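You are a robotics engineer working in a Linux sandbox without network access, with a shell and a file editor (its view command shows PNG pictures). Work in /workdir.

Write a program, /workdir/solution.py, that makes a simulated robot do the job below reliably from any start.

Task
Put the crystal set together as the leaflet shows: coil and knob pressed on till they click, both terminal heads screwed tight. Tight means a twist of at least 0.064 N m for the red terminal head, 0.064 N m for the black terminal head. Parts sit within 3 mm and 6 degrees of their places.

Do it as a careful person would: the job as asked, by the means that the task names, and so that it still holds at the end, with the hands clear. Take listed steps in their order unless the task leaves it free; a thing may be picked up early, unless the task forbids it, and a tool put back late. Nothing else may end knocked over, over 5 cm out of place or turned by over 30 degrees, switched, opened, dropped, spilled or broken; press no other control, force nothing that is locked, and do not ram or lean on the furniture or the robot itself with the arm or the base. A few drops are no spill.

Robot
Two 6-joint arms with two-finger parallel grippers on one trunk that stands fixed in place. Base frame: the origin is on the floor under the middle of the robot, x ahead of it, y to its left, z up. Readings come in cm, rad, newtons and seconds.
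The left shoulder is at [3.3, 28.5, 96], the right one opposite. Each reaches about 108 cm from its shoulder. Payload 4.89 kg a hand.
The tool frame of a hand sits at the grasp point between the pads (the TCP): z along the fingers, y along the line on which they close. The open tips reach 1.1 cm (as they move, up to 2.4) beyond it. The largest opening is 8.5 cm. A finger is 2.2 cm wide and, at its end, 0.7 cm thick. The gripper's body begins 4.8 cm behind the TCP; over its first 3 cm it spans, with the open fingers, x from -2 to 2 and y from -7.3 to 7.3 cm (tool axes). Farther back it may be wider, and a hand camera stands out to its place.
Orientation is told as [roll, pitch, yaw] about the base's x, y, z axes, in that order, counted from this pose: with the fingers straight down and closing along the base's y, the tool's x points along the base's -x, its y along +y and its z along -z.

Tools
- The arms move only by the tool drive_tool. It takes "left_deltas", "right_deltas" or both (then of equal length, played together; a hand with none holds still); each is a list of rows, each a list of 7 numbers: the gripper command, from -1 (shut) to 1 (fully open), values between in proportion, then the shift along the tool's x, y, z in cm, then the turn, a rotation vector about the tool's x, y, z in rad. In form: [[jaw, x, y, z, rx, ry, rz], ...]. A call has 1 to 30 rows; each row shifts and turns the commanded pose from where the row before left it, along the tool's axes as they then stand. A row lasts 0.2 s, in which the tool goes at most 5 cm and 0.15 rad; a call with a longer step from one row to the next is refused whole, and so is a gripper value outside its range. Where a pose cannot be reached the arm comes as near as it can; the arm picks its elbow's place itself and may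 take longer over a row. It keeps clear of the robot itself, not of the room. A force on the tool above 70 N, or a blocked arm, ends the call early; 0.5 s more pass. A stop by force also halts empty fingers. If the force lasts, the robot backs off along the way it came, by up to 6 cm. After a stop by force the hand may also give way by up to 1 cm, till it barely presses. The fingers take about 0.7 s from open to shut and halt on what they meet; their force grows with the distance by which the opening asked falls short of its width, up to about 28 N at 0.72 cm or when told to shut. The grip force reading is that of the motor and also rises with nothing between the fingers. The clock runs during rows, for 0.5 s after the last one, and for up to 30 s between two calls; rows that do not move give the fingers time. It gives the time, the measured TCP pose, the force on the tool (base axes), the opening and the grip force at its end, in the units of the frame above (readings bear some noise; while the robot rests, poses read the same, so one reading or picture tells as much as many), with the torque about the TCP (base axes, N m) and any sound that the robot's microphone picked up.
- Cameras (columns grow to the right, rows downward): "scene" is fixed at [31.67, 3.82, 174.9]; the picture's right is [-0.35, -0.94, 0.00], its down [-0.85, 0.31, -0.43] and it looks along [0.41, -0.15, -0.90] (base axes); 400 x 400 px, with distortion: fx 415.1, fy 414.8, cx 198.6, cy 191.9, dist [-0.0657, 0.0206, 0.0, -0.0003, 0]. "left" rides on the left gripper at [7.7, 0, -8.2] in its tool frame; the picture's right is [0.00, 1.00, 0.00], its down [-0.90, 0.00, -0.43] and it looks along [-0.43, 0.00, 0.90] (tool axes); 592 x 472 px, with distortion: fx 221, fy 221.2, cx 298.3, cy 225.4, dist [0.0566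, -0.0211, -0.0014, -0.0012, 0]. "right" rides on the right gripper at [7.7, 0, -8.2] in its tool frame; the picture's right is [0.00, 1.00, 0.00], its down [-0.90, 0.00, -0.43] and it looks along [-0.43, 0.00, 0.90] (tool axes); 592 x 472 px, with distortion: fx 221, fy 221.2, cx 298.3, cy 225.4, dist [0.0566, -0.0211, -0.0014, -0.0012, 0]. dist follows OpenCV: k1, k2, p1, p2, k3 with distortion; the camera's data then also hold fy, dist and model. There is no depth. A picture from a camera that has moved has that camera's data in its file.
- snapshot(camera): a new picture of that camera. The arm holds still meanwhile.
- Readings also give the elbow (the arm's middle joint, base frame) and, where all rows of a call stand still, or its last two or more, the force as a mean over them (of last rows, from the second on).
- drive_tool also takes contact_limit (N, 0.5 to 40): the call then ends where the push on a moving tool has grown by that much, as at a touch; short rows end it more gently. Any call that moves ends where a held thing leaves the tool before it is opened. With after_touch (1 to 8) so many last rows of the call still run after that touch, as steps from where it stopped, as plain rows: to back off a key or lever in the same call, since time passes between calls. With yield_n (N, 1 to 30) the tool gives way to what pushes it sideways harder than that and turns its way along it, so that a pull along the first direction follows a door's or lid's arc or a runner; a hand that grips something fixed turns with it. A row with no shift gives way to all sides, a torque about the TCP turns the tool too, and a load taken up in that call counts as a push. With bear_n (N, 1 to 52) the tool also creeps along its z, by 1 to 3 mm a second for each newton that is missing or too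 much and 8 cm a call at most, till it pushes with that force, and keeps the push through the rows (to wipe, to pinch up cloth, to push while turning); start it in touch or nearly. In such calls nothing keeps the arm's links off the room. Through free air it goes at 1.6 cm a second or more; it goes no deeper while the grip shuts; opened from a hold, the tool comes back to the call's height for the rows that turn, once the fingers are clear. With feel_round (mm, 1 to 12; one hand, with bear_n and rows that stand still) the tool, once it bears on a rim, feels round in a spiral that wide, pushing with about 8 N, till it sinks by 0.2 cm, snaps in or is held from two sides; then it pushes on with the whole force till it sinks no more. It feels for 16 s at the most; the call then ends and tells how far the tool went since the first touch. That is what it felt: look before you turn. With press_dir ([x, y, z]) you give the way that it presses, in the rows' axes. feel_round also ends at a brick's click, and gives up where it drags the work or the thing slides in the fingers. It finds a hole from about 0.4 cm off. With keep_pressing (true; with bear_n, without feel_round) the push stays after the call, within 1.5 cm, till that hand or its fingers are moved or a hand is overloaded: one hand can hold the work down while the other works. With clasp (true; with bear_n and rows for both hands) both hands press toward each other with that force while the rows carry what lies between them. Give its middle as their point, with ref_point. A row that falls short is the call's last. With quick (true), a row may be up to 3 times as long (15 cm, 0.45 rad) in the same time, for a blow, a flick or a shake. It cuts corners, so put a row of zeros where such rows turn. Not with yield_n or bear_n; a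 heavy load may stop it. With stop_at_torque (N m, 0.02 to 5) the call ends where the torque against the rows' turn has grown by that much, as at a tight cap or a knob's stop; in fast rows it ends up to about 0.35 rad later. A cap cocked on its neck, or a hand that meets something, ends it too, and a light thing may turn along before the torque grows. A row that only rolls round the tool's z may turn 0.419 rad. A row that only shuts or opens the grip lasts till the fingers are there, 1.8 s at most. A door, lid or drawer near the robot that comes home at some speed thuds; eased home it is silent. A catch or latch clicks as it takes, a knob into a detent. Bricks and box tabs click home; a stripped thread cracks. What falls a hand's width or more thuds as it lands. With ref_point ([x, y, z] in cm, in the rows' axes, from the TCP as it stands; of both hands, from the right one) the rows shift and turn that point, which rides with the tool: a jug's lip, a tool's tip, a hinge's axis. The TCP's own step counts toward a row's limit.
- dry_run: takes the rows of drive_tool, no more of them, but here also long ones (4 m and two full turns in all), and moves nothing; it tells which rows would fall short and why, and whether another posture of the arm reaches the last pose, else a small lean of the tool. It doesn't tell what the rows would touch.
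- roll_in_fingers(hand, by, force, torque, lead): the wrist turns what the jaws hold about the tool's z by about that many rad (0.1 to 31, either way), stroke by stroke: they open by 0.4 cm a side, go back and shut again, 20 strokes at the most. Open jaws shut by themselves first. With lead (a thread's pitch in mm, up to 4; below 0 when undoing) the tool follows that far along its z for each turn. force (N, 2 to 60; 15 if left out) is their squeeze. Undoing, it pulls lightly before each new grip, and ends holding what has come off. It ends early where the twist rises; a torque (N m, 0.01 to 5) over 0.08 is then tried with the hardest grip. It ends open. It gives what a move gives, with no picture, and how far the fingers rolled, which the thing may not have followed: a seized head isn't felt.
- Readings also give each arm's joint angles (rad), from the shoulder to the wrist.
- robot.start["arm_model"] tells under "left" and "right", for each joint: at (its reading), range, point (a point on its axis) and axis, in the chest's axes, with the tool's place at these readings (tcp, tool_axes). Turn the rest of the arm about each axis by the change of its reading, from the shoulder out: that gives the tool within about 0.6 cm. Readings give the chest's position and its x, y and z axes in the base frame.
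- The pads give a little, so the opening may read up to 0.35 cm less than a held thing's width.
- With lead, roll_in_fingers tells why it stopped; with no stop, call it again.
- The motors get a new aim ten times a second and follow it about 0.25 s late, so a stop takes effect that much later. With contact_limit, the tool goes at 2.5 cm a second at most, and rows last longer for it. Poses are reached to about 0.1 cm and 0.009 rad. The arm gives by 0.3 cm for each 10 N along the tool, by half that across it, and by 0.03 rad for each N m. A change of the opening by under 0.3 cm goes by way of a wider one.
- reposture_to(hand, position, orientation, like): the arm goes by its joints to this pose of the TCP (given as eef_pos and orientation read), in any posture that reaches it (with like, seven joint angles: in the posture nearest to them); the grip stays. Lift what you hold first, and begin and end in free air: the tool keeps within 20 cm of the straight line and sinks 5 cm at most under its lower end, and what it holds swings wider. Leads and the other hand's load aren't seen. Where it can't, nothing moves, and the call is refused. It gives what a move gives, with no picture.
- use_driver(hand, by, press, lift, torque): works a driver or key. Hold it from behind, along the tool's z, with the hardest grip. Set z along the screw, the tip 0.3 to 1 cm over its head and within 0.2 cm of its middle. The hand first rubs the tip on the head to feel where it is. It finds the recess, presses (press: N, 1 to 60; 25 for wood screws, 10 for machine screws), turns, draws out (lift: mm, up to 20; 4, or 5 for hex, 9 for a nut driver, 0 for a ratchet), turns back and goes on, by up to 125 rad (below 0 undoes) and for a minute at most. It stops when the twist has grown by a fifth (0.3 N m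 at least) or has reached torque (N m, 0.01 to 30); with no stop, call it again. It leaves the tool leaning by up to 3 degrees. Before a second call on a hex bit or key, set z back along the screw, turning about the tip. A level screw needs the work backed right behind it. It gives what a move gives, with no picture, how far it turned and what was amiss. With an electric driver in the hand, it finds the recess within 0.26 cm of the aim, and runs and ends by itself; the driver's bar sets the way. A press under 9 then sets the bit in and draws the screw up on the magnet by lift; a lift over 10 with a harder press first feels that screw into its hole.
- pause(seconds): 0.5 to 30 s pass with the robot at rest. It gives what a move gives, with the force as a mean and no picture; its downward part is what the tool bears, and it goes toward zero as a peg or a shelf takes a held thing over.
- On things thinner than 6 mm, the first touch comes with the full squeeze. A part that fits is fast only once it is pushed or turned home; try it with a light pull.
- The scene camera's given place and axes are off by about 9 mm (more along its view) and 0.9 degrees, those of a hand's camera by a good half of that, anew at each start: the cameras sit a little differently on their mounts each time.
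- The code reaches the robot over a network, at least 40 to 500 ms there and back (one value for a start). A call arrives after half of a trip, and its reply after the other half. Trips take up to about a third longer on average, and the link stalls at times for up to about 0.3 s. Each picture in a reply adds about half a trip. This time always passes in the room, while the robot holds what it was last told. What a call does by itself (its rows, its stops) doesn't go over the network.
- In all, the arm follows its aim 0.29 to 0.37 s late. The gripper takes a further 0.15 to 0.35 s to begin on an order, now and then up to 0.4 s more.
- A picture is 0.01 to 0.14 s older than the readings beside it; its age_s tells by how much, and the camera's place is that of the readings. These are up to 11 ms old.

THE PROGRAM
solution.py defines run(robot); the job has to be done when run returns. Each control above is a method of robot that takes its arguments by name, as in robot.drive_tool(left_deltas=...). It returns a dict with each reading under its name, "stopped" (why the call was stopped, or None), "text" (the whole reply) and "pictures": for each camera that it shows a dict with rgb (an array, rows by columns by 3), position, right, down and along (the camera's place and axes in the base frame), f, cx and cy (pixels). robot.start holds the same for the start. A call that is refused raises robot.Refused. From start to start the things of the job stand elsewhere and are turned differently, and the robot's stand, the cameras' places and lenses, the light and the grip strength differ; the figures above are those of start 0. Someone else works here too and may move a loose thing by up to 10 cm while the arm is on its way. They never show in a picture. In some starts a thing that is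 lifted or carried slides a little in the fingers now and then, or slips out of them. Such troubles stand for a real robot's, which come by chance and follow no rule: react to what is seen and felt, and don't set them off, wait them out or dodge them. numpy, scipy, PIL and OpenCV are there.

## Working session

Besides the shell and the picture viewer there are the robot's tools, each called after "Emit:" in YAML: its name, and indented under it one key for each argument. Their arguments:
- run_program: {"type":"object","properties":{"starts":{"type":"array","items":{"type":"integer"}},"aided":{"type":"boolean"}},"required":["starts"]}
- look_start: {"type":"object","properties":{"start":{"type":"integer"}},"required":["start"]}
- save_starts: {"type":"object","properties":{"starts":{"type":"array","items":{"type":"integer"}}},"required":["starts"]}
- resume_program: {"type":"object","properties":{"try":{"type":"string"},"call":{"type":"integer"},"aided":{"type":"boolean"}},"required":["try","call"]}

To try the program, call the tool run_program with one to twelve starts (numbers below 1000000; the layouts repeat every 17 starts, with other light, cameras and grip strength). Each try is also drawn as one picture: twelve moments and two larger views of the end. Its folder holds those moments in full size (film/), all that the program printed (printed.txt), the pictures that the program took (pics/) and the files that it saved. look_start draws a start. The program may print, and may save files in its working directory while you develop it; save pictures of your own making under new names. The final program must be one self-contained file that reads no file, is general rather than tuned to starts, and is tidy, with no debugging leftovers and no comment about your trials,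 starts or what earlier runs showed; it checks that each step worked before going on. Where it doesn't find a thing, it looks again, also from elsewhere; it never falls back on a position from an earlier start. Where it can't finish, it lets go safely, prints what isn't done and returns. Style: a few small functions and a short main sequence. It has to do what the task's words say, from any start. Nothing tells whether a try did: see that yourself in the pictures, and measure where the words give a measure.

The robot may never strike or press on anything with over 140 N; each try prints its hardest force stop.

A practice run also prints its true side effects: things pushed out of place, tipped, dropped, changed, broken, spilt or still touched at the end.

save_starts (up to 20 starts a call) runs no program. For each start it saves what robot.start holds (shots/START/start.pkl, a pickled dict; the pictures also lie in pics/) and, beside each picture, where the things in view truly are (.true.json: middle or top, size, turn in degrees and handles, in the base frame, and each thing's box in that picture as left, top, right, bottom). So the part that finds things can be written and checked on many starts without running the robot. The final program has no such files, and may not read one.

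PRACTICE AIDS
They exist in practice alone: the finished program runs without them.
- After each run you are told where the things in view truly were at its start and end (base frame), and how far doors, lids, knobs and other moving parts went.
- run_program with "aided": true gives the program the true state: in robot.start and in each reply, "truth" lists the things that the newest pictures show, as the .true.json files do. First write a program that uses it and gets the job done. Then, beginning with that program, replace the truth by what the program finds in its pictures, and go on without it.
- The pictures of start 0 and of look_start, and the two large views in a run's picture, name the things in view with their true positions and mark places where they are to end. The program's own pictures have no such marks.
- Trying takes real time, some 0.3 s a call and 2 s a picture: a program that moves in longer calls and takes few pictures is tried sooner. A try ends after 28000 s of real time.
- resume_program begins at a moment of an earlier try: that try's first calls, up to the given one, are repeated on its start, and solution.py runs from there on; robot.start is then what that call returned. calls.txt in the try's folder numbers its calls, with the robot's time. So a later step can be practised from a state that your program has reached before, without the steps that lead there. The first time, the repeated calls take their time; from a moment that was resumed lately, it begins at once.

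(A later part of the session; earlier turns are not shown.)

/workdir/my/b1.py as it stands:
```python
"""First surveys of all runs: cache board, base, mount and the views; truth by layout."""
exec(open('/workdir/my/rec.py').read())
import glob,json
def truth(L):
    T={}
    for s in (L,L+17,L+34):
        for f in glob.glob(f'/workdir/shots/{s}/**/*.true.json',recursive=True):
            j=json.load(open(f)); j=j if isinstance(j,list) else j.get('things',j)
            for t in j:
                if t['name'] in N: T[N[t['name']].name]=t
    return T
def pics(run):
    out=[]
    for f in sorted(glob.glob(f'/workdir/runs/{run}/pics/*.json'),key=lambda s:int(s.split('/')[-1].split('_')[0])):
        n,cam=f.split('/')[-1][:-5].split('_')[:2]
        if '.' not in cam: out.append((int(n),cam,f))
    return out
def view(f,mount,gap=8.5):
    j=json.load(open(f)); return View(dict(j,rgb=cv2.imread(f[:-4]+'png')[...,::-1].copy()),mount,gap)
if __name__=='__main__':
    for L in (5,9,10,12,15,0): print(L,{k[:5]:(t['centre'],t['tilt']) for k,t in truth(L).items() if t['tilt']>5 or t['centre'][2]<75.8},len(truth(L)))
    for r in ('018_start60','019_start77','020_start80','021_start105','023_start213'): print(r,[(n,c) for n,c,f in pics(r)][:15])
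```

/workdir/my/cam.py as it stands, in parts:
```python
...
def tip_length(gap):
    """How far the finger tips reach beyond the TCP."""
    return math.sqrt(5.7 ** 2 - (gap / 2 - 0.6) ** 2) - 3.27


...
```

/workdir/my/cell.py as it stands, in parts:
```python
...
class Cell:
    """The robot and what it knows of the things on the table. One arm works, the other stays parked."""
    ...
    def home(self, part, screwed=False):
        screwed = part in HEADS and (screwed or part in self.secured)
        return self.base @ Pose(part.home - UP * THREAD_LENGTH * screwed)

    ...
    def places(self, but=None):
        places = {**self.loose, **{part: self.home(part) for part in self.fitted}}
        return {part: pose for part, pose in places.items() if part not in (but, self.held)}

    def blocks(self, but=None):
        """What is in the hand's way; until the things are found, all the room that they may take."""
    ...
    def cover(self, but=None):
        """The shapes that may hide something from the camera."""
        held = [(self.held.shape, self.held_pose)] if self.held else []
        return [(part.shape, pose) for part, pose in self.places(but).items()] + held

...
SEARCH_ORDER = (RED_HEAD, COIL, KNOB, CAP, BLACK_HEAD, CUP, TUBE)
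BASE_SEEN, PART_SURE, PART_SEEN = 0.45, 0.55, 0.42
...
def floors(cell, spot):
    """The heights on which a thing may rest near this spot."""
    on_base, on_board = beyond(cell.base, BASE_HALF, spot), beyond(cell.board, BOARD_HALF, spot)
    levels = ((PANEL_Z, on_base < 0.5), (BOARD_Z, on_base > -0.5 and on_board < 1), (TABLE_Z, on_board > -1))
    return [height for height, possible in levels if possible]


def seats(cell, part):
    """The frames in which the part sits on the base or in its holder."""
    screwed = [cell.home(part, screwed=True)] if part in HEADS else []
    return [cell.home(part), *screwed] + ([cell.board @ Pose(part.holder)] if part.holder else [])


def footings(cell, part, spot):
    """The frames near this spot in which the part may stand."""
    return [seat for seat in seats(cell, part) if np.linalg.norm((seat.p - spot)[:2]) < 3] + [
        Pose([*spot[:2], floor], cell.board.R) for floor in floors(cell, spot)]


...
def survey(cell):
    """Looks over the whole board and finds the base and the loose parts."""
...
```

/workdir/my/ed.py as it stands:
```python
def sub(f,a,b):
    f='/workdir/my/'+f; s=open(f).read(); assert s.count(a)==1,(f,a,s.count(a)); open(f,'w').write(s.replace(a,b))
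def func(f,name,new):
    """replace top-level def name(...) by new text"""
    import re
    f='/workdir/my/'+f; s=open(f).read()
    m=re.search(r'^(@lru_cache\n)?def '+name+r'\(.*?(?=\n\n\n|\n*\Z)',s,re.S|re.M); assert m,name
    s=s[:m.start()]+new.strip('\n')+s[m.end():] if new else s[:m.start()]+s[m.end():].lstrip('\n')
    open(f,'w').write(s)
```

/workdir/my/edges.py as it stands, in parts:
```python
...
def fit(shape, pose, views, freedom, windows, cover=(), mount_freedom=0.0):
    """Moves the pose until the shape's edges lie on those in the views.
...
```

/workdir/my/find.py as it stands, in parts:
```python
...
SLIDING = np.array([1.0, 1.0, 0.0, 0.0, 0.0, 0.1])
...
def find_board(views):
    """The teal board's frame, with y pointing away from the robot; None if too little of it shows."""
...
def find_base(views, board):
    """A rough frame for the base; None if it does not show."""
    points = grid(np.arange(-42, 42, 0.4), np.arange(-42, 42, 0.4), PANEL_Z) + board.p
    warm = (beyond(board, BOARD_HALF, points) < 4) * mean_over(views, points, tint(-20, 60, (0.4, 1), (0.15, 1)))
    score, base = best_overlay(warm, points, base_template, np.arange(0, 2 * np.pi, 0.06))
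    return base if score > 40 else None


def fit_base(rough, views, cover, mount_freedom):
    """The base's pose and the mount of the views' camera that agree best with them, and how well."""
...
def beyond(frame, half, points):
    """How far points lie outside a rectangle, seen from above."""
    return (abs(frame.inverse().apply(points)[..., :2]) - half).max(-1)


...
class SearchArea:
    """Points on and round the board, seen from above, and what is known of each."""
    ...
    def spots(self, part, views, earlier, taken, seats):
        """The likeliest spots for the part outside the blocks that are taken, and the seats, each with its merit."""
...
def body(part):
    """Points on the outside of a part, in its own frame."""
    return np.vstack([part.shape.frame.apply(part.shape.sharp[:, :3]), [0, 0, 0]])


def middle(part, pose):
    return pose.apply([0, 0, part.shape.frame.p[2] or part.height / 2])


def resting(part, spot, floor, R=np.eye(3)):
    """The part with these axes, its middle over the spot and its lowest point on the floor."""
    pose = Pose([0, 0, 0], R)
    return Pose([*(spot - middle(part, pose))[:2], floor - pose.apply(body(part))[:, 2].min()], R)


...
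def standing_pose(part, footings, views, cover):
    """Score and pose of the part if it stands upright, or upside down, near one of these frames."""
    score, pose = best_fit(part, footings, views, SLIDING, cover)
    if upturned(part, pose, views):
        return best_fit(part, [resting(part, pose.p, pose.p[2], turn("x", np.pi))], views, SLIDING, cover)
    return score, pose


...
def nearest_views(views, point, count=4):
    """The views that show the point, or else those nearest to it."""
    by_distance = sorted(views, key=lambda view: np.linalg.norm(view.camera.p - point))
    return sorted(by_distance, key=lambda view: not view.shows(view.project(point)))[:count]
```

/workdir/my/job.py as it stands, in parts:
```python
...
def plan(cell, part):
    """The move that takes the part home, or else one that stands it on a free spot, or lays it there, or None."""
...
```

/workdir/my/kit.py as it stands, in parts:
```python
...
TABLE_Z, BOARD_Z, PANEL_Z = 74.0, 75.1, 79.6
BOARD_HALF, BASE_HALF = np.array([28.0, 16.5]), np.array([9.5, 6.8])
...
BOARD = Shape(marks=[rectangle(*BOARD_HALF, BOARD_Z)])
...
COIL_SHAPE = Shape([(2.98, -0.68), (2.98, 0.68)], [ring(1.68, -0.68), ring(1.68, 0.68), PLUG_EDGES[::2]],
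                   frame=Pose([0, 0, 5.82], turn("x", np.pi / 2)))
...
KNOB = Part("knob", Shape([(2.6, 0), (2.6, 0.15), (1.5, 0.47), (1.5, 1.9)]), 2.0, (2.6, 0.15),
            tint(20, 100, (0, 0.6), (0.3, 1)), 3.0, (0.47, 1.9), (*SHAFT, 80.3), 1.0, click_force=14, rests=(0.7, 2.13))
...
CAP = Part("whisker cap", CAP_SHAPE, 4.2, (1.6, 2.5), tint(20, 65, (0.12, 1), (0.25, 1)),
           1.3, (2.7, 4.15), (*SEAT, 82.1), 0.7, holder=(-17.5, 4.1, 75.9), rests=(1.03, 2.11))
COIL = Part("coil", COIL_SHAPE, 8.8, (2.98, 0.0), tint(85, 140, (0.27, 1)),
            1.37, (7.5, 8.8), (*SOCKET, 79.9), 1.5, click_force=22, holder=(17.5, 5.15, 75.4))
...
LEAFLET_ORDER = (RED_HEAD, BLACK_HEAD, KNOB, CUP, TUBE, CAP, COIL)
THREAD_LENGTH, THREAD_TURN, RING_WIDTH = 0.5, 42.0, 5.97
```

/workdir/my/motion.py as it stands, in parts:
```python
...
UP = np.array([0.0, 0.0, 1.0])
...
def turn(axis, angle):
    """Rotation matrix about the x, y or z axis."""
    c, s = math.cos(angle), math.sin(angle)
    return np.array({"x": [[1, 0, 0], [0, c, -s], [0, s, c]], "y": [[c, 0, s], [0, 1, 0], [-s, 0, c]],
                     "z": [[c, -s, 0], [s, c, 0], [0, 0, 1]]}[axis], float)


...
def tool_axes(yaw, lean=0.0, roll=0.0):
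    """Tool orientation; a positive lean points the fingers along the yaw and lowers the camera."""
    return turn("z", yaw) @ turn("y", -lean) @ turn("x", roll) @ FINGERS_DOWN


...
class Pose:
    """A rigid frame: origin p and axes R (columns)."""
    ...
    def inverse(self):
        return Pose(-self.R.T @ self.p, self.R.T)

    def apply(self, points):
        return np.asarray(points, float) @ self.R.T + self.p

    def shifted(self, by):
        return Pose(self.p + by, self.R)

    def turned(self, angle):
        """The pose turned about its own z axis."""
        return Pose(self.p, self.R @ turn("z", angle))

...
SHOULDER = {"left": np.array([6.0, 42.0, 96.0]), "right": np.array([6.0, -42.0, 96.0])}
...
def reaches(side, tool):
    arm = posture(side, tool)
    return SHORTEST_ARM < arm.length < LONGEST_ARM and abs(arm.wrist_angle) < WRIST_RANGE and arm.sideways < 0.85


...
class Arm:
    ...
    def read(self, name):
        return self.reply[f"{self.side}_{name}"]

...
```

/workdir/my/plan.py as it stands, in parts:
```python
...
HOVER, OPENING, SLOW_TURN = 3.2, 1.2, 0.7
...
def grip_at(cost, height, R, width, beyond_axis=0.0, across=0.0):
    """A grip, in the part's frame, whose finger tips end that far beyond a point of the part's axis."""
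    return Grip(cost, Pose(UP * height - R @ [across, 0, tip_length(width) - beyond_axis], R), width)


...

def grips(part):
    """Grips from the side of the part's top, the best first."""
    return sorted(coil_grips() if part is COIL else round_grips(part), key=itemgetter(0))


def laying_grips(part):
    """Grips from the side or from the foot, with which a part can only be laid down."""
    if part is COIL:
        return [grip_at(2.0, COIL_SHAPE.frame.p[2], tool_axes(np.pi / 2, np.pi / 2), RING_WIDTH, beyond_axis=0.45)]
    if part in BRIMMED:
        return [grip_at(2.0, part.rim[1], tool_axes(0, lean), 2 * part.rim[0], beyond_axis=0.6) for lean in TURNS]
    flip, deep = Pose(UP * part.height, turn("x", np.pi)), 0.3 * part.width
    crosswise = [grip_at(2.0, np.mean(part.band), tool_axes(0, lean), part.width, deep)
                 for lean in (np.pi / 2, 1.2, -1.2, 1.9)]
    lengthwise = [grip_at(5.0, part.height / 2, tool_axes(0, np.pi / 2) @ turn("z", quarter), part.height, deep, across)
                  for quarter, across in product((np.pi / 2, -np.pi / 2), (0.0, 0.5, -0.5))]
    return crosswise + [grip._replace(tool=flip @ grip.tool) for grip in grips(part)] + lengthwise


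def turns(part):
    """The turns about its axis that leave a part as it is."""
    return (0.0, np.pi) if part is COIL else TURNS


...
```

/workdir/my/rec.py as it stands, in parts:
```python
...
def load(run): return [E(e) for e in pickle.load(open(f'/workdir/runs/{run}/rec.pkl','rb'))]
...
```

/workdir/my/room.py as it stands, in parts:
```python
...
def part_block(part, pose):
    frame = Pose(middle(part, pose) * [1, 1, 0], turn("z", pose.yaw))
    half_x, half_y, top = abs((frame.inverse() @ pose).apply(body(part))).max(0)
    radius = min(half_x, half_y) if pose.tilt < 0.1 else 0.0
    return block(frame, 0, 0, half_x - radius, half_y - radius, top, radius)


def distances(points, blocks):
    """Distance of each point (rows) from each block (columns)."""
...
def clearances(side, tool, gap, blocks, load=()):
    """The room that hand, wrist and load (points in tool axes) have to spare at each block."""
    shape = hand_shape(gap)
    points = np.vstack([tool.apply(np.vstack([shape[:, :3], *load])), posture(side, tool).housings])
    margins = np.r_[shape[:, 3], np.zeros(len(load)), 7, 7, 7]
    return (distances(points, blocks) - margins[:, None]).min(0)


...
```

```bash
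cd /workdir; cat > my/b2.py <<'E'
exec(open('/workdir/my/b1.py').read().split("if __name__")[0])
C={}
for d in sorted(glob.glob('/workdir/runs/0[12]*')):
    run=d.split('/')[-1]
    if int(run[:3])<18: continue
    ps=pics(run); start=[view(f,np.zeros(6),None if c=='scene' else 8.5) for n,c,f in ps[:4]]
    board=find_board(start); m=np.zeros(6); fs=[f for n,c,f in ps[4:13]]; V=[view(f,m) for f in fs]
    if board is None: print(run,'no board'); continue
    base=find_base(V[:6],board)
    s,base,mm=fit_base(base,V[6:]+nearest_views(V[:6],base.p+UP*PANEL_Z,2),[],1.0); m[:]=mm
    board=fit(BOARD,find_board(V[:6]) or board,V[:6],SLIDING,(6,4,3,2))
    C[run]=dict(fs=fs[:6],mount=m,base=(base.p,base.R),board=(board.p,board.R),L=int(run.split('start')[1])%17)
    print(run,round(s,2),end='; ',flush=True)
pickle.dump(C,open('/workdir/my/first.pkl','wb'))
E
time python3 my/b2.py
```

```text
018_start51 0.78; 018_start52 0.77; 018_start53 0.68; 018_start54 0.75; 018_start55 0.74; 018_start57 0.72; 018_start58 0.59; 018_start60 0.69; 018_start61 0.73; 018_start62 0.76; 018_start63 0.63; 018_start64 0.75; 019_start65 0.59; 019_start66 0.65; 019_start67 0.61; 019_start68 0.63; 019_start69 0.74; 019_start70 0.78; 019_start72 0.74; 019_start73 0.63; 019_start75 0.72; 019_start77 0.75; 019_start78 0.73; 019_start79 0.62; 020_start80 0.74; 020_start87 0.68; 020_start88 0.66; 020_start91 0.74; 020_start95 0.69; 021_start105 0.62; 021_start108 0.56; 021_start110 0.74; 021_start115 0.62; 022_start120 0.75; 022_start122 0.74; 022_start123 0.73; 022_start126 0.6; 022_start130 0.74; 022_start133 0.71; 023_start204 0.75; 023_start205 0.72; 023_start206 0.79; 023_start208 0.71; 023_start209 0.71; 023_start211 0.72; 023_start213 0.72; 023_start214 0.73; 023_start216 0.73; 023_start217 0.74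; 023_start219 0.69; 023_start220 0.76; 024_start221 0.63; 024_start224 0.67; 024_start227 0.66; 024_start229 0.76; 024_start232 0.66; 024_start235 0.7; 025_start306 0.7; 025_start307 0.71; 025_start309 0.74; 025_start311 0.7; 025_start313 0.78; 025_start315 0.77; 025_start316 0.6; 025_start318 0.76; 025_start319 0.75; 025_start320 0.74; 025_start321 0.68; 025_start322 0.7; 
real	6m6.497s
user	6m4.643s
sys	0m0.712s
```

```bash
cd /workdir; cat > my/b3.py <<'E'
"""Rank of the true spot among the options of the first survey."""
exec(open('/workdir/my/b1.py').read().split("if __name__")[0])
C=pickle.load(open('/workdir/my/first.pkl','rb'))
class Rb: start={f'{s}_{k}':v for s in SHOULDER for k,v in (('eef_pos',[50,0,110]),('orientation',[0,0,0]))}
def setup(run):
    c=C[run]; cell=Cell(Rb); cell.base,cell.board=Pose(*c['base']),Pose(*c['board'])
    return cell,[view(f,c['mount']) for f in c['fs']],truth(c['L'])
def options(cell,part,views):
    taken=[part_block(o,p) for o,p in cell.places().items()]; area=SearchArea(cell.board,cell.base); out=[]
    for merit,spot in area.spots(part,views,cell.first_survey,taken,seats(cell,part)):
        score,pose=standing_pose(part,footings(cell,part,spot),nearest_views(views,spot+UP*BOARD_Z),cell.cover())
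        out.append((merit+4*score**3,merit,score,pose if score>PART_SEEN else pose.shifted((spot-pose.p)*[1,1,0])))
    return sorted(out,key=itemgetter(0),reverse=True)
if __name__=='__main__':
    runs=[r for r in C if (C[r]['L'] in (5,9,10,12,15))==(sys.argv[1]=='odd')]
    for run in runs[int(sys.argv[2])::int(sys.argv[3])]:
        cell,views,T=setup(run); s=''
        for part in SEARCH_ORDER:
            O=options(cell,part,views); cell.loose[part]=O[0][3]; t=T[part.name]
            hit=[i for i,o in enumerate(O) if np.linalg.norm((middle(part,o[3])-t['centre'])[:2])<2.0]
            other=[o for i,o in enumerate(O) if i not in hit][0]
            margin=O[hit[0]][0]-other[0] if hit else -9
            if margin<0.3 or t['tilt']>5: s+=f" | {part.name[:7]}{'*'*(t['tilt']>5)} rank {hit[0] if hit else None} "+(f"m {O[hit[0]][1]:.2f} s {O[hit[0]][2]:.2f}" if hit else '')+f" vs m {other[1]:.2f} s {other[2]:.2f} at {np.round(cell.board.inverse().apply(other[3].p)[:2])}"
        print(run,'L',C[run]['L'],s,flush=True)
E
(python3 my/b3.py odd 0 2 > /tmp/o0 &  python3 my/b3.py odd 1 2 > /tmp/o1; wait); sort -k3n /tmp/o0 /tmp/o1
```

```text
019_start73 L 5  | black t* rank 0 m 0.67 s 0.40 vs m 0.30 s 0.20 at [ 1. 18.]
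023_start209 L 5  | black t* rank 0 m 0.58 s 0.44 vs m 0.26 s 0.37 at [  4. -15.]
025_start311 L 5  | black t* rank 0 m 0.66 s 0.46 vs m 0.35 s 0.25 at [ 31. -15.]
018_start60 L 9  | crystal* rank 0 m 0.60 s 0.25 vs m 0.45 s 0.33 at [15.  4.]
019_start77 L 9  | crystal* rank 2 m 0.58 s 0.27 vs m 0.24 s 0.50 at [ 1. -0.]
023_start213 L 9  | crystal* rank 1 m 0.55 s 0.24 vs m 0.22 s 0.51 at [ 1. -0.]
025_start315 L 9  | crystal* rank 1 m 0.58 s 0.27 vs m 0.23 s 0.52 at [ 1. -0.]
018_start61 L 10  | knob* rank 0 m 0.50 s 0.29 vs m 0.27 s 0.15 at [  2. -19.]
019_start78 L 10  | knob* rank 0 m 0.46 s 0.28 vs m 0.25 s 0.22 at [-32. -13.]
020_start95 L 10  | knob* rank 0 m 0.50 s 0.26 vs m 0.24 s 0.24 at [-32. -13.]
023_start214 L 10  | knob* rank 0 m 0.50 s 0.32 vs m 0.29 s 0.06 at [30.  1.]
025_start316 L 10  | knob* rank 0 m 0.51 s 0.25 vs m 0.30 s 0.10 at [ -8. -19.]
018_start63 L 12  | red ter* rank 0 m 0.91 s 0.59 vs m 0.09 s 0.27 at [-7. -2.]
020_start80 L 12  | red ter* rank 0 m 0.92 s 0.67 vs m 0.09 s 0.31 at [-7. -2.]
023_start216 L 12  | red ter* rank 0 m 0.92 s 0.73 vs m 0.08 s 0.33 at [-7. -2.]
025_start318 L 12  | red ter* rank 0 m 0.88 s 0.68 vs m 0.12 s 0.33 at [-6. -3.]
019_start66 L 15  | knob* rank 0 m 0.59 s 0.32 vs m 0.32 s 0.10 at [  5. -18.]
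023_start219 L 15  | knob* rank 0 m 0.58 s 0.33 vs m 0.32 s 0.11 at [-30.   3.]
025_start321 L 15  | knob* rank 0 m 0.48 s 0.31 vs m 0.26 s 0.26 at [-18.   5.]
```

```bash
cd /workdir; for r in 019_start67 019_start72 019_start75 019_start79 021_start115 022_start130 024_start229 024_start235; do echo "== $r"; grep -n -B2 -A0 "left the tool" runs/$r/log.txt | grep -v TROUBLE | cut -c1-210 | head -4; grep -v "^time" runs/$r/printed.txt | cut -c1-70 | uniq -c | tail -4; done
```

```text
== 019_start67
158- 253.0 >> grasp (0.2s) black terminal head mid [94.81 -3.22 75.90] foot z 75.10 tilt 0 yaw -44
159- 254.6 #117 r rise<carry<insert 4  [94.39 -3.45 81.17] [0.00 -0.40 0.54] F [0.3 -0.4 0.8] T [-0.05 0.00 -0.02] gap 0.0 32.3
160: 255.4 #118 r travel<carry<insert 10  [94.40 -3.46 80.99] [0.00 -0.40 0.54] F [1.2 -0.1 -1.2] T [0.03 0.01 0.03] gap 0.0 32.6 stopped in row 1 (right hand): the held thing left the tool; the commanded pose 
      1 Trying again: the arm stopped on its way (stopped in row 1 (right hand
      1 Trying again: the black terminal head is not where it was expected.
      1 Trying again: no hand can take the glass tube.
      1 The crystal set is put together.
== 019_start72
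380- 751.0 >> grasp (0.2s) crystal cup mid [53.49 8.00 76.27] foot z 75.10 tilt 0 yaw -45
381- 753.3 #301 r rise<carry<insert 4  [53.38 8.08 81.87] [0.01 -0.00 2.10] F [-0.6 -0.6 -0.5] T [0.04 0.01 0.01] gap 1.38 27.0
382: 756.1 #302 r travel<carry<insert 15  [69.94 0.75 85.46] [0.00 0.00 1.16] F [0.3 -0.3 0.1] T [0.01 0.03 0.00] gap 0.01 22.1 stopped in row 11 (right hand): the held thing left the tool; the commanded pose i
      1 Trying again: the arm stopped on its way (stopped in row 11 (right han
      1 The crystal set is put together.
== 019_start75
356- 642.3 >> grasp (0.2s) crystal cup mid [80.72 -1.40 76.27] foot z 75.10 tilt 0 yaw -45
357- 644.2 #277 l rise<carry<insert 4  [80.73 -1.48 81.82] [0.00 0.00 0.79] F [0.0 0.1 1.4] T [-0.02 -0.02 0.01] gap 1.39 25.4
358: 646.5 #278 l travel<carry<insert 13  [82.06 3.36 87.90] [-0.01 0.00 0.26] F [-0.2 -0.3 0.2] T [0.00 -0.06 0.01] gap 0.01 20.0 stopped in row 8 (left hand): the held thing left the tool; the commanded pose 
      1 Trying again: the arm stopped on its way (stopped in row 8 (left hand)
      1 The crystal set is put together.
== 019_start79
407- 605.4 >> grasp (0.2s) coil mid [94.01 -16.20 81.22] foot z 75.40 tilt 0 yaw -45
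408- 607.2 #283 r rise<carry<insert 4  [93.99 -16.07 87.09] [-0.00 -0.40 -0.78] F [0.9 -1.4 -0.5] T [-0.04 0.01 0.03] gap 0.03 28.6
409: 608.0 #284 r travel<carry<insert 13  [94.02 -16.09 87.05] [-0.01 -0.40 -0.78] F [0.4 -0.5 -0.4] T [-0.01 0.03 0.01] gap 0.03 28.1 stopped in row 1 (right hand): the held thing left the tool; the commanded 
      1 Trying again: the arm stopped on its way (stopped in row 1 (right hand
      1 The crystal set is put together.
== 021_start115
      1 Trying again: stopped in row 10 (left hand): the held thing left the t
      1 The crystal set is put together.
== 022_start130
1266-1416.1 >> grasp (0.2s) coil mid [80.95 -3.63 85.70] foot z 79.88 tilt 1 yaw 37
1267-1417.9 #703 r rise<carry<insert 4  [81.02 -3.58 91.72] [-0.00 0.02 0.65] F [0.0 0.4 -0.1] T [-0.01 0.05 0.01] gap 0.0 32.6
1268:1418.7 #704 r travel<_t<carry 2  [81.02 -3.60 91.59] [-0.00 0.02 0.65] F [0.4 0.3 -1.2] T [-0.04 0.07 0.00] gap 0.0 33.4 stopped in row 1 (right hand): the held thing left the tool; the commanded pose is n
      1 Trying again: stopped in row 1 (right hand): the held thing left the t
      1 Trying again: the coil has been moved.
      1 OK coil 386
      1 The crystal set is put together.
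== 024_start229
1370- 522.5 >> grasp (0.4s) crystal cup mid [71.04 -10.29 75.78] foot z 75.78 tilt 90 yaw 91
1371- 524.5 #208 r rise<carry<set_down 4  [72.22 -11.34 80.99] [0.01 -0.78 2.36] F [-0.3 0.1 -0.5] T [-0.01 0.03 0.01] gap 1.36 34.9
1372: 531.4 #209 r travel<_t<carry 30  [71.53 -12.21 85.45] [-0.01 0.58 -0.80] F [0.5 0.4 -0.4] T [0.08 -0.01 0.02] gap 0.02 28.5 stopped in row 30 (right hand): the held thing left the tool; the commanded pose
      1 drop coil
      1 Trying again: dropped.
      1 OK coil 163
      1 The crystal set is put together.
== 024_start235
1819- 833.5 >> grasp (0.2s) whisker cap mid [74.28 -1.92 76.60] foot z 75.41 tilt 55 yaw 24
1820- 836.0 #326 r rise<carry<insert 4  [71.83 -2.93 82.20] [-0.01 -0.57 0.41] F [-0.3 -0.7 -0.8] T [0.01 0.03 0.00] gap 1.41 41.2
1821: 838.8 #327 r travel<_t<carry 26  [74.37 -2.00 91.33] [0.01 -0.41 0.01] F [-0.5 0.0 1.0] T [0.04 -0.02 0.04] gap 0.01 31.9 stopped in row 9 (right hand): the held thing left the tool; the commanded pose is
      1 Trying again: no hand can take the coil.
      1 Trying again: the coil is not where it was expected.
      1 FAILED coil
      1 The crystal set is put together.grep: runs/021_start115/log.txt: No such file or directory
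```

```bash
cd /workdir; cat my/t32.py; cat my/t7.py
```

```text
"""why no hand can take it"""
exec(open('/workdir/my/rec.py').read())
import types,collections
ims=[]
def case(run,name):
    R=load(run); last=None; snap=None
    for l in open(f'/workdir/runs/{run}/log.txt'):
        m=re.search(r' snap (\d+) ',l)
        if m: last=int(m[1])
        if 'no hand can take the '+name in l: snap=last; break
    G=R[snap-4:snap+1]; p=P[name]; V=[e['view'] for e in G]; e=G[-1]
    c=Cell.__new__(Cell); c.board=Pose(*e['board']); c.base=e['B']; c.loose=dict(e['PL']); c.fitted=[]; c.held=None; c.secured=set(); c.arm=types.SimpleNamespace(side=e['cam'])
    spot=middle(p,c.loose[p]); s,c.loose[p]=fallen_pose(p,spot,floors(c,spot),V,c.cover(p),Pose([0,0,0]))
    return c,p,V
if __name__=='__main__':
  keep=[]
  for run,name in (('024_start221','coil'),('024_start224','coil'),('022_start126','coil'),('024_start232','glass tube'),('022_start133','glass tube')):
    c,p,V=case(run,name); src=c.loose[p]; keep.append((run,name,c.board.p,c.board.R,c.base.p,c.base.R,{q.name:(z.p,z.R) for q,z in c.loose.items()}))
    print(run,name,'board xy',c.board.inverse().apply(middle(p,src)).round(1),'tilt',round(src.tilt,2),'plan',bool(plan(c,p)))
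    for v in (V[0],V[3]):
        pts,_=p.shape.edges(src.inverse().apply(v.camera.p)); ims.append(crop(v,src.apply(pts),middle(p,src),300,400))
  pickle.dump(keep,open('/workdir/my/stuck.pkl','wb')); save(ims,4)
import sys
exec(open('my/t2.py').read().split("if __name__")[0])
for i in map(int,sys.argv[1:]):
    d,c=setup(i)
    for part in (RED_HEAD,CUP,TUBE,CAP,COIL,KNOB):
        keep=c.loose[part]; out=[]; t0=time.time()
        spot=free_spots(part,c.board.p,c.board,c.blocks(part))[0]
        for R_ in ([turn('x',np.pi)] if part in (RED_HEAD,CUP,KNOB,CAP) else [])+[turn('z',y)@turn('x',tl) for tl in {KNOB:(2.14,),CAP:(1.03,1.57,2.11)}.get(part,(np.pi/2,)) for y in np.arange(4)*np.pi/2+.3]:
            c.loose[part]=resting(part,spot,BOARD_Z,R_); s=''
            for k in range(5):
                m=plan(c,part)
                if not m: s+='FAIL'; break
                s+=f"{m.side[0]}{m.cost:.0f}"+('H' if abs(m.goal.p[2]-part.home[2])<.01 else 'S' if m.goal.tilt<.1 else 'L'); c.loose[part]=m.goal if not (part is KNOB and m.goal.tilt<1) else resting(part,m.goal.p,BOARD_Z)
                if s[-1]=='H': break
            out.append(s)
        c.loose[part]=keep; print(i,part.name,out,f'{time.time()-t0:.0f}s',flush=True)
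```

```bash
cd /workdir; cat > my/b4.py <<'E'
"""How often a fallen part has no plan."""
exec(open('/workdir/my/b3.py').read().split("if __name__")[0])
import random
def scene(L,part):
    run=[r for r in C if C[r]['L']==L][-1]; c=C[run]; cell=Cell(Rb); cell.base,cell.board=Pose(*c['base']),Pose(*c['board']); T=truth(L)
    k=LEAFLET_ORDER.index(part); cell.fitted=list(LEAFLET_ORDER[:k]); cell.secured=set(cell.fitted)
    for p in LEAFLET_ORDER[k:]:
        t=T[p.name]; cell.loose[p]=cell.board@Pose(p.holder) if p.holder else resting(p,np.array(t['centre']),BOARD_Z)
    return cell
def sample(cell,part,rnd):
    a,b=cell.loose[part].p,cell.home(part).p; blocks=cell.blocks(part)
    for _ in range(200):
        u=max(rnd.uniform(-.6,1),0); spot=a+(b-a)*u+np.array([rnd.gauss(0,4.5),rnd.gauss(0,4.5),0])
        fl=floors(cell,spot)
        tilt=rnd.choice({KNOB:(2.14,np.pi),CAP:(1.03,2.11)}.get(part,(np.pi/2,)))
        R=turn('z',rnd.uniform(0,6.28))@turn('x',tilt)
        pose=resting(part,spot,fl[0],R)
        pts=pose.apply(body(part))
        if part is COIL: pts=np.vstack([pts,pose.apply([[0,0,z] for z in (1,2,3,5.8)])])
        y=cell.board.inverse().apply(spot)[1]
        if distances(pts,[k for k in blocks]).min()>-0.02 and y>-20: return pose
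def cases(part,n):
    for L in range(17):
        cell=scene(L,part); rnd=random.Random(L); keep=cell.loose[part]
        for i in range(n):
            cell.loose[part]=keep; pose=sample(cell,part,rnd)
            if pose is None: continue
            cell.loose[part]=pose; yield L,i,cell,pose
if __name__=='__main__':
  for name in sys.argv[2:]:
    part=globals()[name]; bad=[]; n=0; t0=time.time()
    for L,i,cell,pose in cases(part,int(sys.argv[1])):
        n+=1
        if not plan(cell,part):
            m=middle(part,pose); bad.append((L,i,*cell.board.inverse().apply(m)[:2].round().astype(int),round(m[2]),round(beyond(cell.base,BASE_HALF,m),1)))
    print(name,len(bad),'of',n,f'{time.time()-t0:.0f}s',' '.join(str(tuple(map(float,b))).replace('.0','').replace(' ','') for b in bad),flush=True)
E
(timeout 560 python3 my/b4.py 4 COIL TUBE CUP > /tmp/o0 2>&1 &  timeout 560 python3 my/b4.py 4 RED_HEAD KNOB CAP > /tmp/o1 2>&1; wait); cat /tmp/o0 /tmp/o1
```

```text
Traceback (most recent call last):
  File "/workdir/my/b4.py", line 2, in <module>
    exec(open('/workdir/my/b3.py').read().split("if __name__")[0])
    ~~~~^^^^^^^^^^^^^^^^^^^^^^^^^^^^^^^^^^^^^^^^^^^^^^^^^^^^^^^^^^
  File "<string>", line 2
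    exec(open('/workdir/my/b1.py').read().split("
                                                ^
SyntaxError: unterminated string literal (detected at line 2)
Traceback (most recent call last):
  File "/workdir/my/b4.py", line 2, in <module>
    exec(open('/workdir/my/b3.py').read().split("if __name__")[0])
    ~~~~^^^^^^^^^^^^^^^^^^^^^^^^^^^^^^^^^^^^^^^^^^^^^^^^^^^^^^^^^^
  File "<string>", line 2
    exec(open('/workdir/my/b1.py').read().split("
                                                ^
SyntaxError: unterminated string literal (detected at line 2)
```

```bash
cd /workdir; sed -i "2s/.*/exec(open('\/workdir\/my\/b3.py').read().split('\\\\nif __name__')[0])/" my/b4.py; sed -n 2p my/b4.py
(timeout 560 python3 my/b4.py 4 COIL TUBE CUP > /tmp/o0 2>&1 &  timeout 560 python3 my/b4.py 4 RED_HEAD KNOB CAP > /tmp/o1 2>&1; wait); cat /tmp/o0 /tmp/o1
```

```text
exec(open('/workdir/my/b3.py').read().split('\nif __name__')[0])
COIL 53 of 68 90s (0,0,11,9,76,6.3) (0,1,12,8,76,7.4) (0,2,8,3,76,4.8) (0,3,15,13,76,9.2) (1,0,21,10,76,11.5) (1,2,25,6,76,16.4) (2,3,13,-2,76,4.2) (3,0,23,12,76,15.5) (3,2,10,12,76,5.4) (3,3,12,10,76,5.4) (4,0,18,10,76,6.2) (4,1,25,9,76,13) (4,2,24,9,76,11.9) (5,0,13,-1,76,5.6) (5,1,24,-3,76,17.1) (5,2,14,14,76,3.1) (5,3,23,10,76,11.5) (6,1,12,11,76,6.7) (6,2,9,9,76,3.7) (6,3,11,10,76,5.6) (7,0,16,12,76,6.6) (7,1,15,-4,76,10.5) (7,2,17,10,76,8) (7,3,16,0,76,9.9) (8,0,10,0,80,0.3) (8,2,21,15,76,11.9) (8,3,17,11,76,7) (9,0,18,10,76,10.7) (9,1,26,1,76,14.7) (9,2,24,8,76,15.6) (10,0,8,-1,76,3.2) (10,1,10,12,76,3.2) (10,2,22,-2,76,13.1) (10,3,9,-4,76,6.9) (11,1,6,7,76,3.1) (11,2,9,1,76,7.2) (12,0,17,-1,76,7.2) (12,1,16,11,76,6.7) (12,2,21,11,76,11.9) (12,3,11,13,76,3.6) (13,1,10,9,76,3.4) (13,2,17,13,76,11) (14,0,21,-1,76,10.7) (14,1,22,0,76,11) (14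,2,15,0,76,5.7) (14,3,15,11,76,4.2) (15,0,21,13,76,9.7) (15,1,20,1,76,7.5) (15,2,25,3,76,13.2) (15,3,15,14,76,3.7) (16,1,12,-1,76,4.1) (16,2,25,4,76,16.8) (16,3,8,2,80,0.3)
TUBE 0 of 68 96s 
CUP 9 of 68 68s (3,1,-1,5,80,-5.1) (3,2,5,-18,75,9.8) (5,1,3,-1,76,1.4) (6,2,4,-5,76,8) (7,3,6,-2,76,1.1) (8,0,-2,-6,76,1) (10,3,4,0,76,2) (15,0,11,17,80,0.2) (16,3,-7,-4,76,1.3)
RED_HEAD 9 of 68 49s (2,0,-14,2,76,9.5) (4,2,13,15,76,1) (5,1,7,3,81,-1.2) (5,3,0,-7,76,7.5) (11,1,-12,16,76,2.4) (13,1,20,14,76,13.5) (13,2,12,5,76,2.1) (13,3,9,4,76,1.2) (15,0,10,7,81,-1.9)
KNOB 5 of 68 51s (1,1,1,-1,77,3.6) (5,1,-7,0,77,3.3) (11,2,7,6,77,4.3) (13,2,18,9,77,9.5) (14,3,12,2,77,2.9)
CAP 7 of 68 33s (3,0,-20,0,77,12.7) (5,3,-13,7,77,2.3) (8,0,-15,7,77,5.9) (10,3,-21,6,77,8.9) (13,1,-15,7,77,4.2) (15,1,4,15,81,-1.1) (16,0,-21,1,77,15.6)
```

```bash
cd /workdir; cat > /tmp/p1.py <<'E'
exec(open('/workdir/my/ed.py').read())
sub('plan','''def grips(part):
    """Grips from''','''def flat_coil_grips():
    """Grips across the ring from one of its faces, which stop short of what it lies on."""
    for yaw, lean in product((0.0, 0.4, -0.4), (0.0, 0.3, -0.3, 0.6, -0.6)):
        deep = (0.45 - 0.6 * abs(math.sin(lean))) / math.cos(lean)
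        for side in (np.pi / 2, -np.pi / 2):
            grip = grip_at(2 + abs(yaw) + abs(lean), 0, tool_axes(side + yaw, lean), RING_WIDTH, deep, 0.5 * np.sign(lean))
            yield grip._replace(tool=COIL_SHAPE.frame @ grip.tool)


def grips(part):
    """Grips from''')
sub('plan','''        return [grip_at(2.0, COIL_SHAPE.frame.p[2], tool_axes(np.pi / 2, np.pi / 2), RING_WIDTH, beyond_axis=0.45)]
''','''        return list(flat_coil_grips())
''')
E
cat my/ed.py; python3 /tmp/p1.py; cat > /tmp/t.py <<'E'
exec(open('/workdir/my/rec.py').read())
for g in list(flat_coil_grips())[:10]:
    T=COIL_SHAPE.frame.inverse()@g.tool; t=tip_length(g.width)
    print(np.round(T.apply([[-1.1,0,t],[1.1,0,t]]),2).tolist(),np.round(T.R[:,1],2))
E
python3 /tmp/t.py; python3 my/b4.py 4 COIL
```

```text
def sub(f,a,b):
    f='/workdir/my/'+f; s=open(f).read(); assert s.count(a)==1,(f,a,s.count(a)); open(f,'w').write(s.replace(a,b))
def func(f,name,new):
    """replace top-level def name(...) by new text"""
    import re
    f='/workdir/my/'+f; s=open(f).read()
    m=re.search(r'^(@lru_cache\n)?def '+name+r'\(.*?(?=\n\n\n|\n*\Z)',s,re.S|re.M); assert m,name
    s=s[:m.start()]+new.strip('\n')+s[m.end():] if new else s[:m.start()]+s[m.end():].lstrip('\n')
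    open(f,'w').write(s)
COIL 53 of 68 88s (0,0,11,9,76,6.3) (0,1,12,8,76,7.4) (0,2,8,3,76,4.8) (0,3,15,13,76,9.2) (1,0,21,10,76,11.5) (1,2,25,6,76,16.4) (2,3,13,-2,76,4.2) (3,0,23,12,76,15.5) (3,2,10,12,76,5.4) (3,3,12,10,76,5.4) (4,0,18,10,76,6.2) (4,1,25,9,76,13) (4,2,24,9,76,11.9) (5,0,13,-1,76,5.6) (5,1,24,-3,76,17.1) (5,2,14,14,76,3.1) (5,3,23,10,76,11.5) (6,1,12,11,76,6.7) (6,2,9,9,76,3.7) (6,3,11,10,76,5.6) (7,0,16,12,76,6.6) (7,1,15,-4,76,10.5) (7,2,17,10,76,8) (7,3,16,0,76,9.9) (8,0,10,0,80,0.3) (8,2,21,15,76,11.9) (8,3,17,11,76,7) (9,0,18,10,76,10.7) (9,1,26,1,76,14.7) (9,2,24,8,76,15.6) (10,0,8,-1,76,3.2) (10,1,10,12,76,3.2) (10,2,22,-2,76,13.1) (10,3,9,-4,76,6.9) (11,1,6,7,76,3.1) (11,2,9,1,76,7.2) (12,0,17,-1,76,7.2) (12,1,16,11,76,6.7) (12,2,21,11,76,11.9) (12,3,11,13,76,3.6) (13,1,10,9,76,3.4) (13,2,17,13,76,11) (14,0,21,-1,76,10.7) (14,1,22,0,76,11) (14,2,15,0,76,5.7) (14,3,15,11,76,4.2) (15,0,21,13,76,9.7) (15,1,20,1,76,7.5) (15,2,25,3,76,13.2) (15,3,15,14,76,3.7) (16,1,12,-1,76,4.1) (16,2,25,4,76,16.8) (16,3,8,2,80,0.3)Traceback (most recent call last):
  File "/tmp/p1.py", line 2, in <module>
    sub('plan','''def grips(part):
    ~~~^^^^^^^^^^^^^^^^^^^^^^^^^^^
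        """Grips from''','''def flat_coil_grips():
        ^^^^^^^^^^^^^^^^^^^^^^^^^^^^^^^^^^^^^^^^^^
    ...<8 lines>...
    def grips(part):
    ^^^^^^^^^^^^^^^^
        """Grips from''')
        ^^^^^^^^^^^^^^^^^
  File "<string>", line 2, in sub
FileNotFoundError: [Errno 2] No such file or directory: '/workdir/my/plan'
Traceback (most recent call last):
  File "/tmp/t.py", line 2, in <module>
    for g in list(flat_coil_grips())[:10]:
                  ^^^^^^^^^^^^^^^
NameError: name 'flat_coil_grips' is not defined
```

```bash
cd /workdir; sed -i "s/sub('plan'/sub('plan.py'/" /tmp/p1.py; python3 /tmp/p1.py; python3 /tmp/t.py; python3 my/b4.py 4 COIL
```

```text
[[0.0, 1.1, -0.45], [-0.0, -1.1, -0.45]] [-1.  0.  0.]
[[0.0, -1.1, -0.45], [-0.0, 1.1, -0.45]] [1. 0. 0.]
[[0.0, 1.61, 0.2], [-0.0, -0.49, -0.45]] [-1.  0.  0.]
[[0.0, -1.61, 0.2], [-0.0, 0.49, -0.45]] [1. 0. 0.]
[[0.0, 0.49, -0.45], [-0.0, -1.61, 0.2]] [-1.  0.  0.]
[[0.0, -0.49, -0.45], [-0.0, 1.61, 0.2]] [1. 0. 0.]
[[0.0, 1.4, 0.79], [-0.0, -0.42, -0.45]] [-1.  0.  0.]
[[0.0, -1.4, 0.79], [-0.0, 0.42, -0.45]] [1. 0. 0.]
[[0.0, 0.42, -0.45], [-0.0, -1.4, 0.79]] [-1.  0.  0.]
[[0.0, -0.42, -0.45], [-0.0, 1.4, 0.79]] [1. 0. 0.]
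COIL 27 of 68 91s (0,2,8,3,76,4.8) (0,3,15,13,76,9.2) (1,0,21,10,76,11.5) (1,2,25,6,76,16.4) (3,0,23,12,76,15.5) (3,3,12,10,76,5.4) (4,0,18,10,76,6.2) (4,1,25,9,76,13) (5,0,13,-1,76,5.6) (5,2,14,14,76,3.1) (5,3,23,10,76,11.5) (6,2,9,9,76,3.7) (6,3,11,10,76,5.6) (7,0,16,12,76,6.6) (7,2,17,10,76,8) (8,0,10,0,80,0.3) (8,2,21,15,76,11.9) (9,1,26,1,76,14.7) (10,1,10,12,76,3.2) (12,2,21,11,76,11.9) (13,1,10,9,76,3.4) (13,2,17,13,76,11) (14,1,22,0,76,11) (14,3,15,11,76,4.2) (15,0,21,13,76,9.7) (15,3,15,14,76,3.7) (16,2,25,4,76,16.8)
```

```bash
cd /workdir; cat > my/b5.py <<'E'
"""Why the fallen part cannot be taken."""
exec(open('/workdir/my/b4.py').read().split('\nif __name__')[0])
from collections import Counter
names='table board capH coilH b18 b22 b26 b30 endL endL2 endR base socket'.split()
part=globals()[sys.argv[2]]; n=bad=0
for L,i,cell,pose in cases(part,int(sys.argv[1])):
    blocks=cell.blocks(part); ok=0; why=Counter(); best=(-9,)
    for g,side,t in product(laying_grips(part)+(grips(part) if len(sys.argv)>3 else []),cell.hands,turns(part)):
        tool=pose.turned(t)@g.tool
        if tool.tilt<1.8: continue
        if not reaches(side,tool.shifted(UP*HOVER)): why['reach']+=1; continue
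        room=np.minimum(clearances(side,tool,g.width+OPENING,blocks),clearances(side,tool,g.width,blocks))
        if room.min()>=0: ok+=1
        else:
            k='+'.join(names[j] if j<len(names) else 'part' for j in np.flatnonzero(room<0)); why[k]+=1; best=max(best,(round(room.min(),2),k))
    n+=1
    if not ok:
        bad+=1; m=middle(part,pose); print(L,i,cell.board.inverse().apply(m).round(),'dist',round(min(np.linalg.norm(m-SHOULDER[s]) for s in cell.hands)),'reach',why['reach'],'of',sum(why.values()),'best',*best)
print(bad,'of',n)
E
python3 my/b5.py 4 COIL all
```

```text
0 2 [ 8.  3. 76.] dist 89 reach 179 of 214 best -0.59 base+part
0 3 [15. 13. 76.] dist 101 reach 124 of 214 best -0.76 b18
1 0 [21. 10. 76.] dist 107 reach 177 of 214 best -1.29 table+board
1 2 [25.  6. 76.] dist 106 reach 214 of 214 best -9
3 0 [23. 12. 76.] dist 104 reach 172 of 214 best -0.8 b18+b22+b26+part
3 3 [12. 10. 76.] dist 93 reach 186 of 214 best -0.16 base
4 0 [18. 10. 76.] dist 95 reach 193 of 214 best -0.88 coilH+endR
4 1 [25.  9. 76.] dist 97 reach 192 of 214 best -0.85 endR
5 0 [13. -1. 76.] dist 97 reach 118 of 214 best -0.36 base
5 2 [14. 14. 76.] dist 107 reach 214 of 214 best -9
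5 3 [23. 10. 76.] dist 110 reach 214 of 214 best -9
6 2 [ 9.  9. 76.] dist 95 reach 192 of 214 best -1.23 base+part+part
6 3 [11. 10. 76.] dist 97 reach 107 of 214 best -0.28 part+part
7 0 [16. 12. 76.] dist 108 reach 198 of 214 best -1.11 board+coilH+base
7 2 [17. 10. 76.] dist 108 reach 194 of 214 best -2.98 board+coilH+b18+b22+base+part+part+part+part+part+part+part+part
8 0 [10.  0. 80.] dist 87 reach 134 of 214 best -0.14 part
8 2 [21. 15. 76.] dist 106 reach 190 of 214 best -0.69 board+b18+base
9 1 [26.  1. 76.] dist 93 reach 139 of 214 best -1.28 endR
10 1 [10. 12. 76.] dist 60 reach 18 of 107 best -0.55 b18+part+part+part
12 2 [21. 11. 76.] dist 100 reach 167 of 214 best -0.13 endR
13 1 [10.  9. 76.] dist 91 reach 83 of 214 best -1.12 base+part
13 2 [17. 13. 76.] dist 98 reach 122 of 214 best -0.49 b18
14 1 [22.  0. 76.] dist 99 reach 210 of 214 best -0.55 endR
14 3 [15. 11. 76.] dist 106 reach 157 of 214 best -1.14 board+coilH+base+part+part
15 0 [21. 13. 76.] dist 104 reach 174 of 214 best -0.01 endR
15 3 [15. 14. 76.] dist 99 reach 196 of 214 best -3.14 table+board+base+socket+part+part
16 2 [25.  4. 76.] dist 97 reach 159 of 214 best -0.49 coilH+endR
27 of 68
```

```bash
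cd /workdir; cat > /tmp/p2.py <<'E'
exec(open('/workdir/my/ed.py').read())
func('plan.py','flat_coil_grips','''
def flat_coil_grips():
    """Grips from one of the ring's faces, across the ring or on its wall, which stop short of what it lies on."""
    places = [(2.0, yaw, RING_WIDTH, 0.0) for yaw in (0.0, 0.4, -0.4)]
    places += [(4.0, yaw, WALL_WIDTH, (RING_WIDTH - WALL_WIDTH) / 2) for yaw in np.arange(-0.4, 3.6, 0.44)]
    for (cost, yaw, width, offset), lean, half_turn in product(places, (0.0, 0.35, -0.35, 0.7, -0.7), (0, np.pi)):
        deep = (0.45 - 0.7 * abs(math.sin(lean))) / math.cos(lean)
        grip = grip_at(cost + abs(lean), 0, tool_axes(np.pi / 2 + half_turn, lean), width, deep, 0.4 * np.sign(lean))
        yield grip._replace(tool=COIL_SHAPE.frame.turned(yaw) @ grip.tool.shifted([offset, 0, 0]))
''')
sub('kit.py','THREAD_LENGTH, THREAD_TURN, RING_WIDTH = 0.5, 42.0, 5.97','THREAD_LENGTH, THREAD_TURN, RING_WIDTH, WALL_WIDTH = 0.5, 42.0, 5.97, 1.75')
E
python3 /tmp/p2.py; (python3 my/b5.py 4 COIL all > /tmp/o0; python3 my/b5.py 4 CAP all >> /tmp/o0) & (python3 my/b5.py 3 CUP all > /tmp/o1;  python3 my/b5.py 3 RED_HEAD all >> /tmp/o1; python3 my/b5.py 4 KNOB all >> /tmp/o1); wait; cat /tmp/o0 /tmp/o1
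```

```text
5 2 [14. 14. 76.] dist 107 reach 407 of 414 best -0.63 part+part+part+part+part
5 3 [23. 10. 76.] dist 110 reach 414 of 414 best -9
7 0 [16. 12. 76.] dist 108 reach 397 of 414 best -1.11 board+coilH+base
14 3 [15. 11. 76.] dist 106 reach 339 of 414 best -0.81 base+part
15 3 [15. 14. 76.] dist 99 reach 375 of 414 best -0.2 base
5 of 68
3 0 [-20.   0.  77.] dist 61 reach 176 of 512 best -0.1 capH
5 3 [-13.   7.  77.] dist 81 reach 1959 of 2156 best -0.04 board
8 0 [-15.   7.  77.] dist 74 reach 212 of 512 best -0.62 board+capH+b30+base
10 3 [-21.   6.  77.] dist 55 reach 61 of 256 best -0.51 board+capH
13 1 [-15.   7.  77.] dist 68 reach 249 of 512 best -0.0 capH
15 1 [ 4. 15. 81.] dist 89 reach 314 of 512 best -0.23 b22+base+part
16 0 [-21.   1.  77.] dist 70 reach 221 of 512 best -0.24 capH
7 of 68
3 1 [-1.  5. 80.] dist 78 reach 1104 of 1892 best -0.07 part
3 2 [  5. -18.  75.] dist 72 reach 882 of 1892 best -0.25 table+board
5 1 [ 3. -1. 76.] dist 92 reach 1275 of 1892 best -0.19 board+base
6 2 [ 4. -5. 76.] dist 84 reach 1062 of 1892 best -0.18 board+part
8 0 [-2. -6. 76.] dist 79 reach 1033 of 1892 best -0.38 board+base
15 0 [11. 17. 80.] dist 96 reach 1536 of 1892 best -0.44 base+part
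6 of 51
2 0 [-14.   2.  76.] dist 68 reach 535 of 1076 best -0.03 board
4 2 [13. 15. 76.] dist 97 reach 724 of 1076 best -1.33 board+base+part+part
5 1 [ 7.  3. 81.] dist 96 reach 775 of 1076 best -0.05 part
11 1 [-12.  16.  76.] dist 83 reach 702 of 1076 best -0.68 board+b18
13 1 [20. 14. 76.] dist 101 reach 872 of 1076 best -0.39 part
13 2 [12.  5. 76.] dist 91 reach 655 of 1076 best -0.17 coilH+base+part
15 0 [10.  7. 81.] dist 91 reach 667 of 1076 best -0.06 base
7 of 51
1 1 [ 1. -1. 77.] dist 85 reach 251 of 486 best -0.16 board+base
5 1 [-7.  0. 77.] dist 83 reach 269 of 486 best -0.45 board+base+part
11 2 [ 7.  6. 77.] dist 91 reach 365 of 486 best -0.35 base+socket
13 2 [18.  9. 77.] dist 98 reach 320 of 486 best -0.74 coilH+b26+part
14 3 [12.  2. 77.] dist 97 reach 269 of 486 best -0.28 base
5 of 68
```

```bash
cd /workdir; sed -e 's/^part=globals/OPENING=0.6\npart=globals/' my/b5.py > /tmp/b5n.py; (python3 /tmp/b5n.py 4 COIL all > /tmp/o0; python3 /tmp/b5n.py 4 CAP all >> /tmp/o0) & (python3 /tmp/b5n.py 3 CUP all > /tmp/o1;  python3 /tmp/b5n.py 3 RED_HEAD all >> /tmp/o1; python3 /tmp/b5n.py 4 KNOB all >> /tmp/o1); wait; cat /tmp/o0 /tmp/o1 | grep -E "^[0-9]+ of"
```

```text
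5 of 68
6 of 68
6 of 51
5 of 51
5 of 68
```

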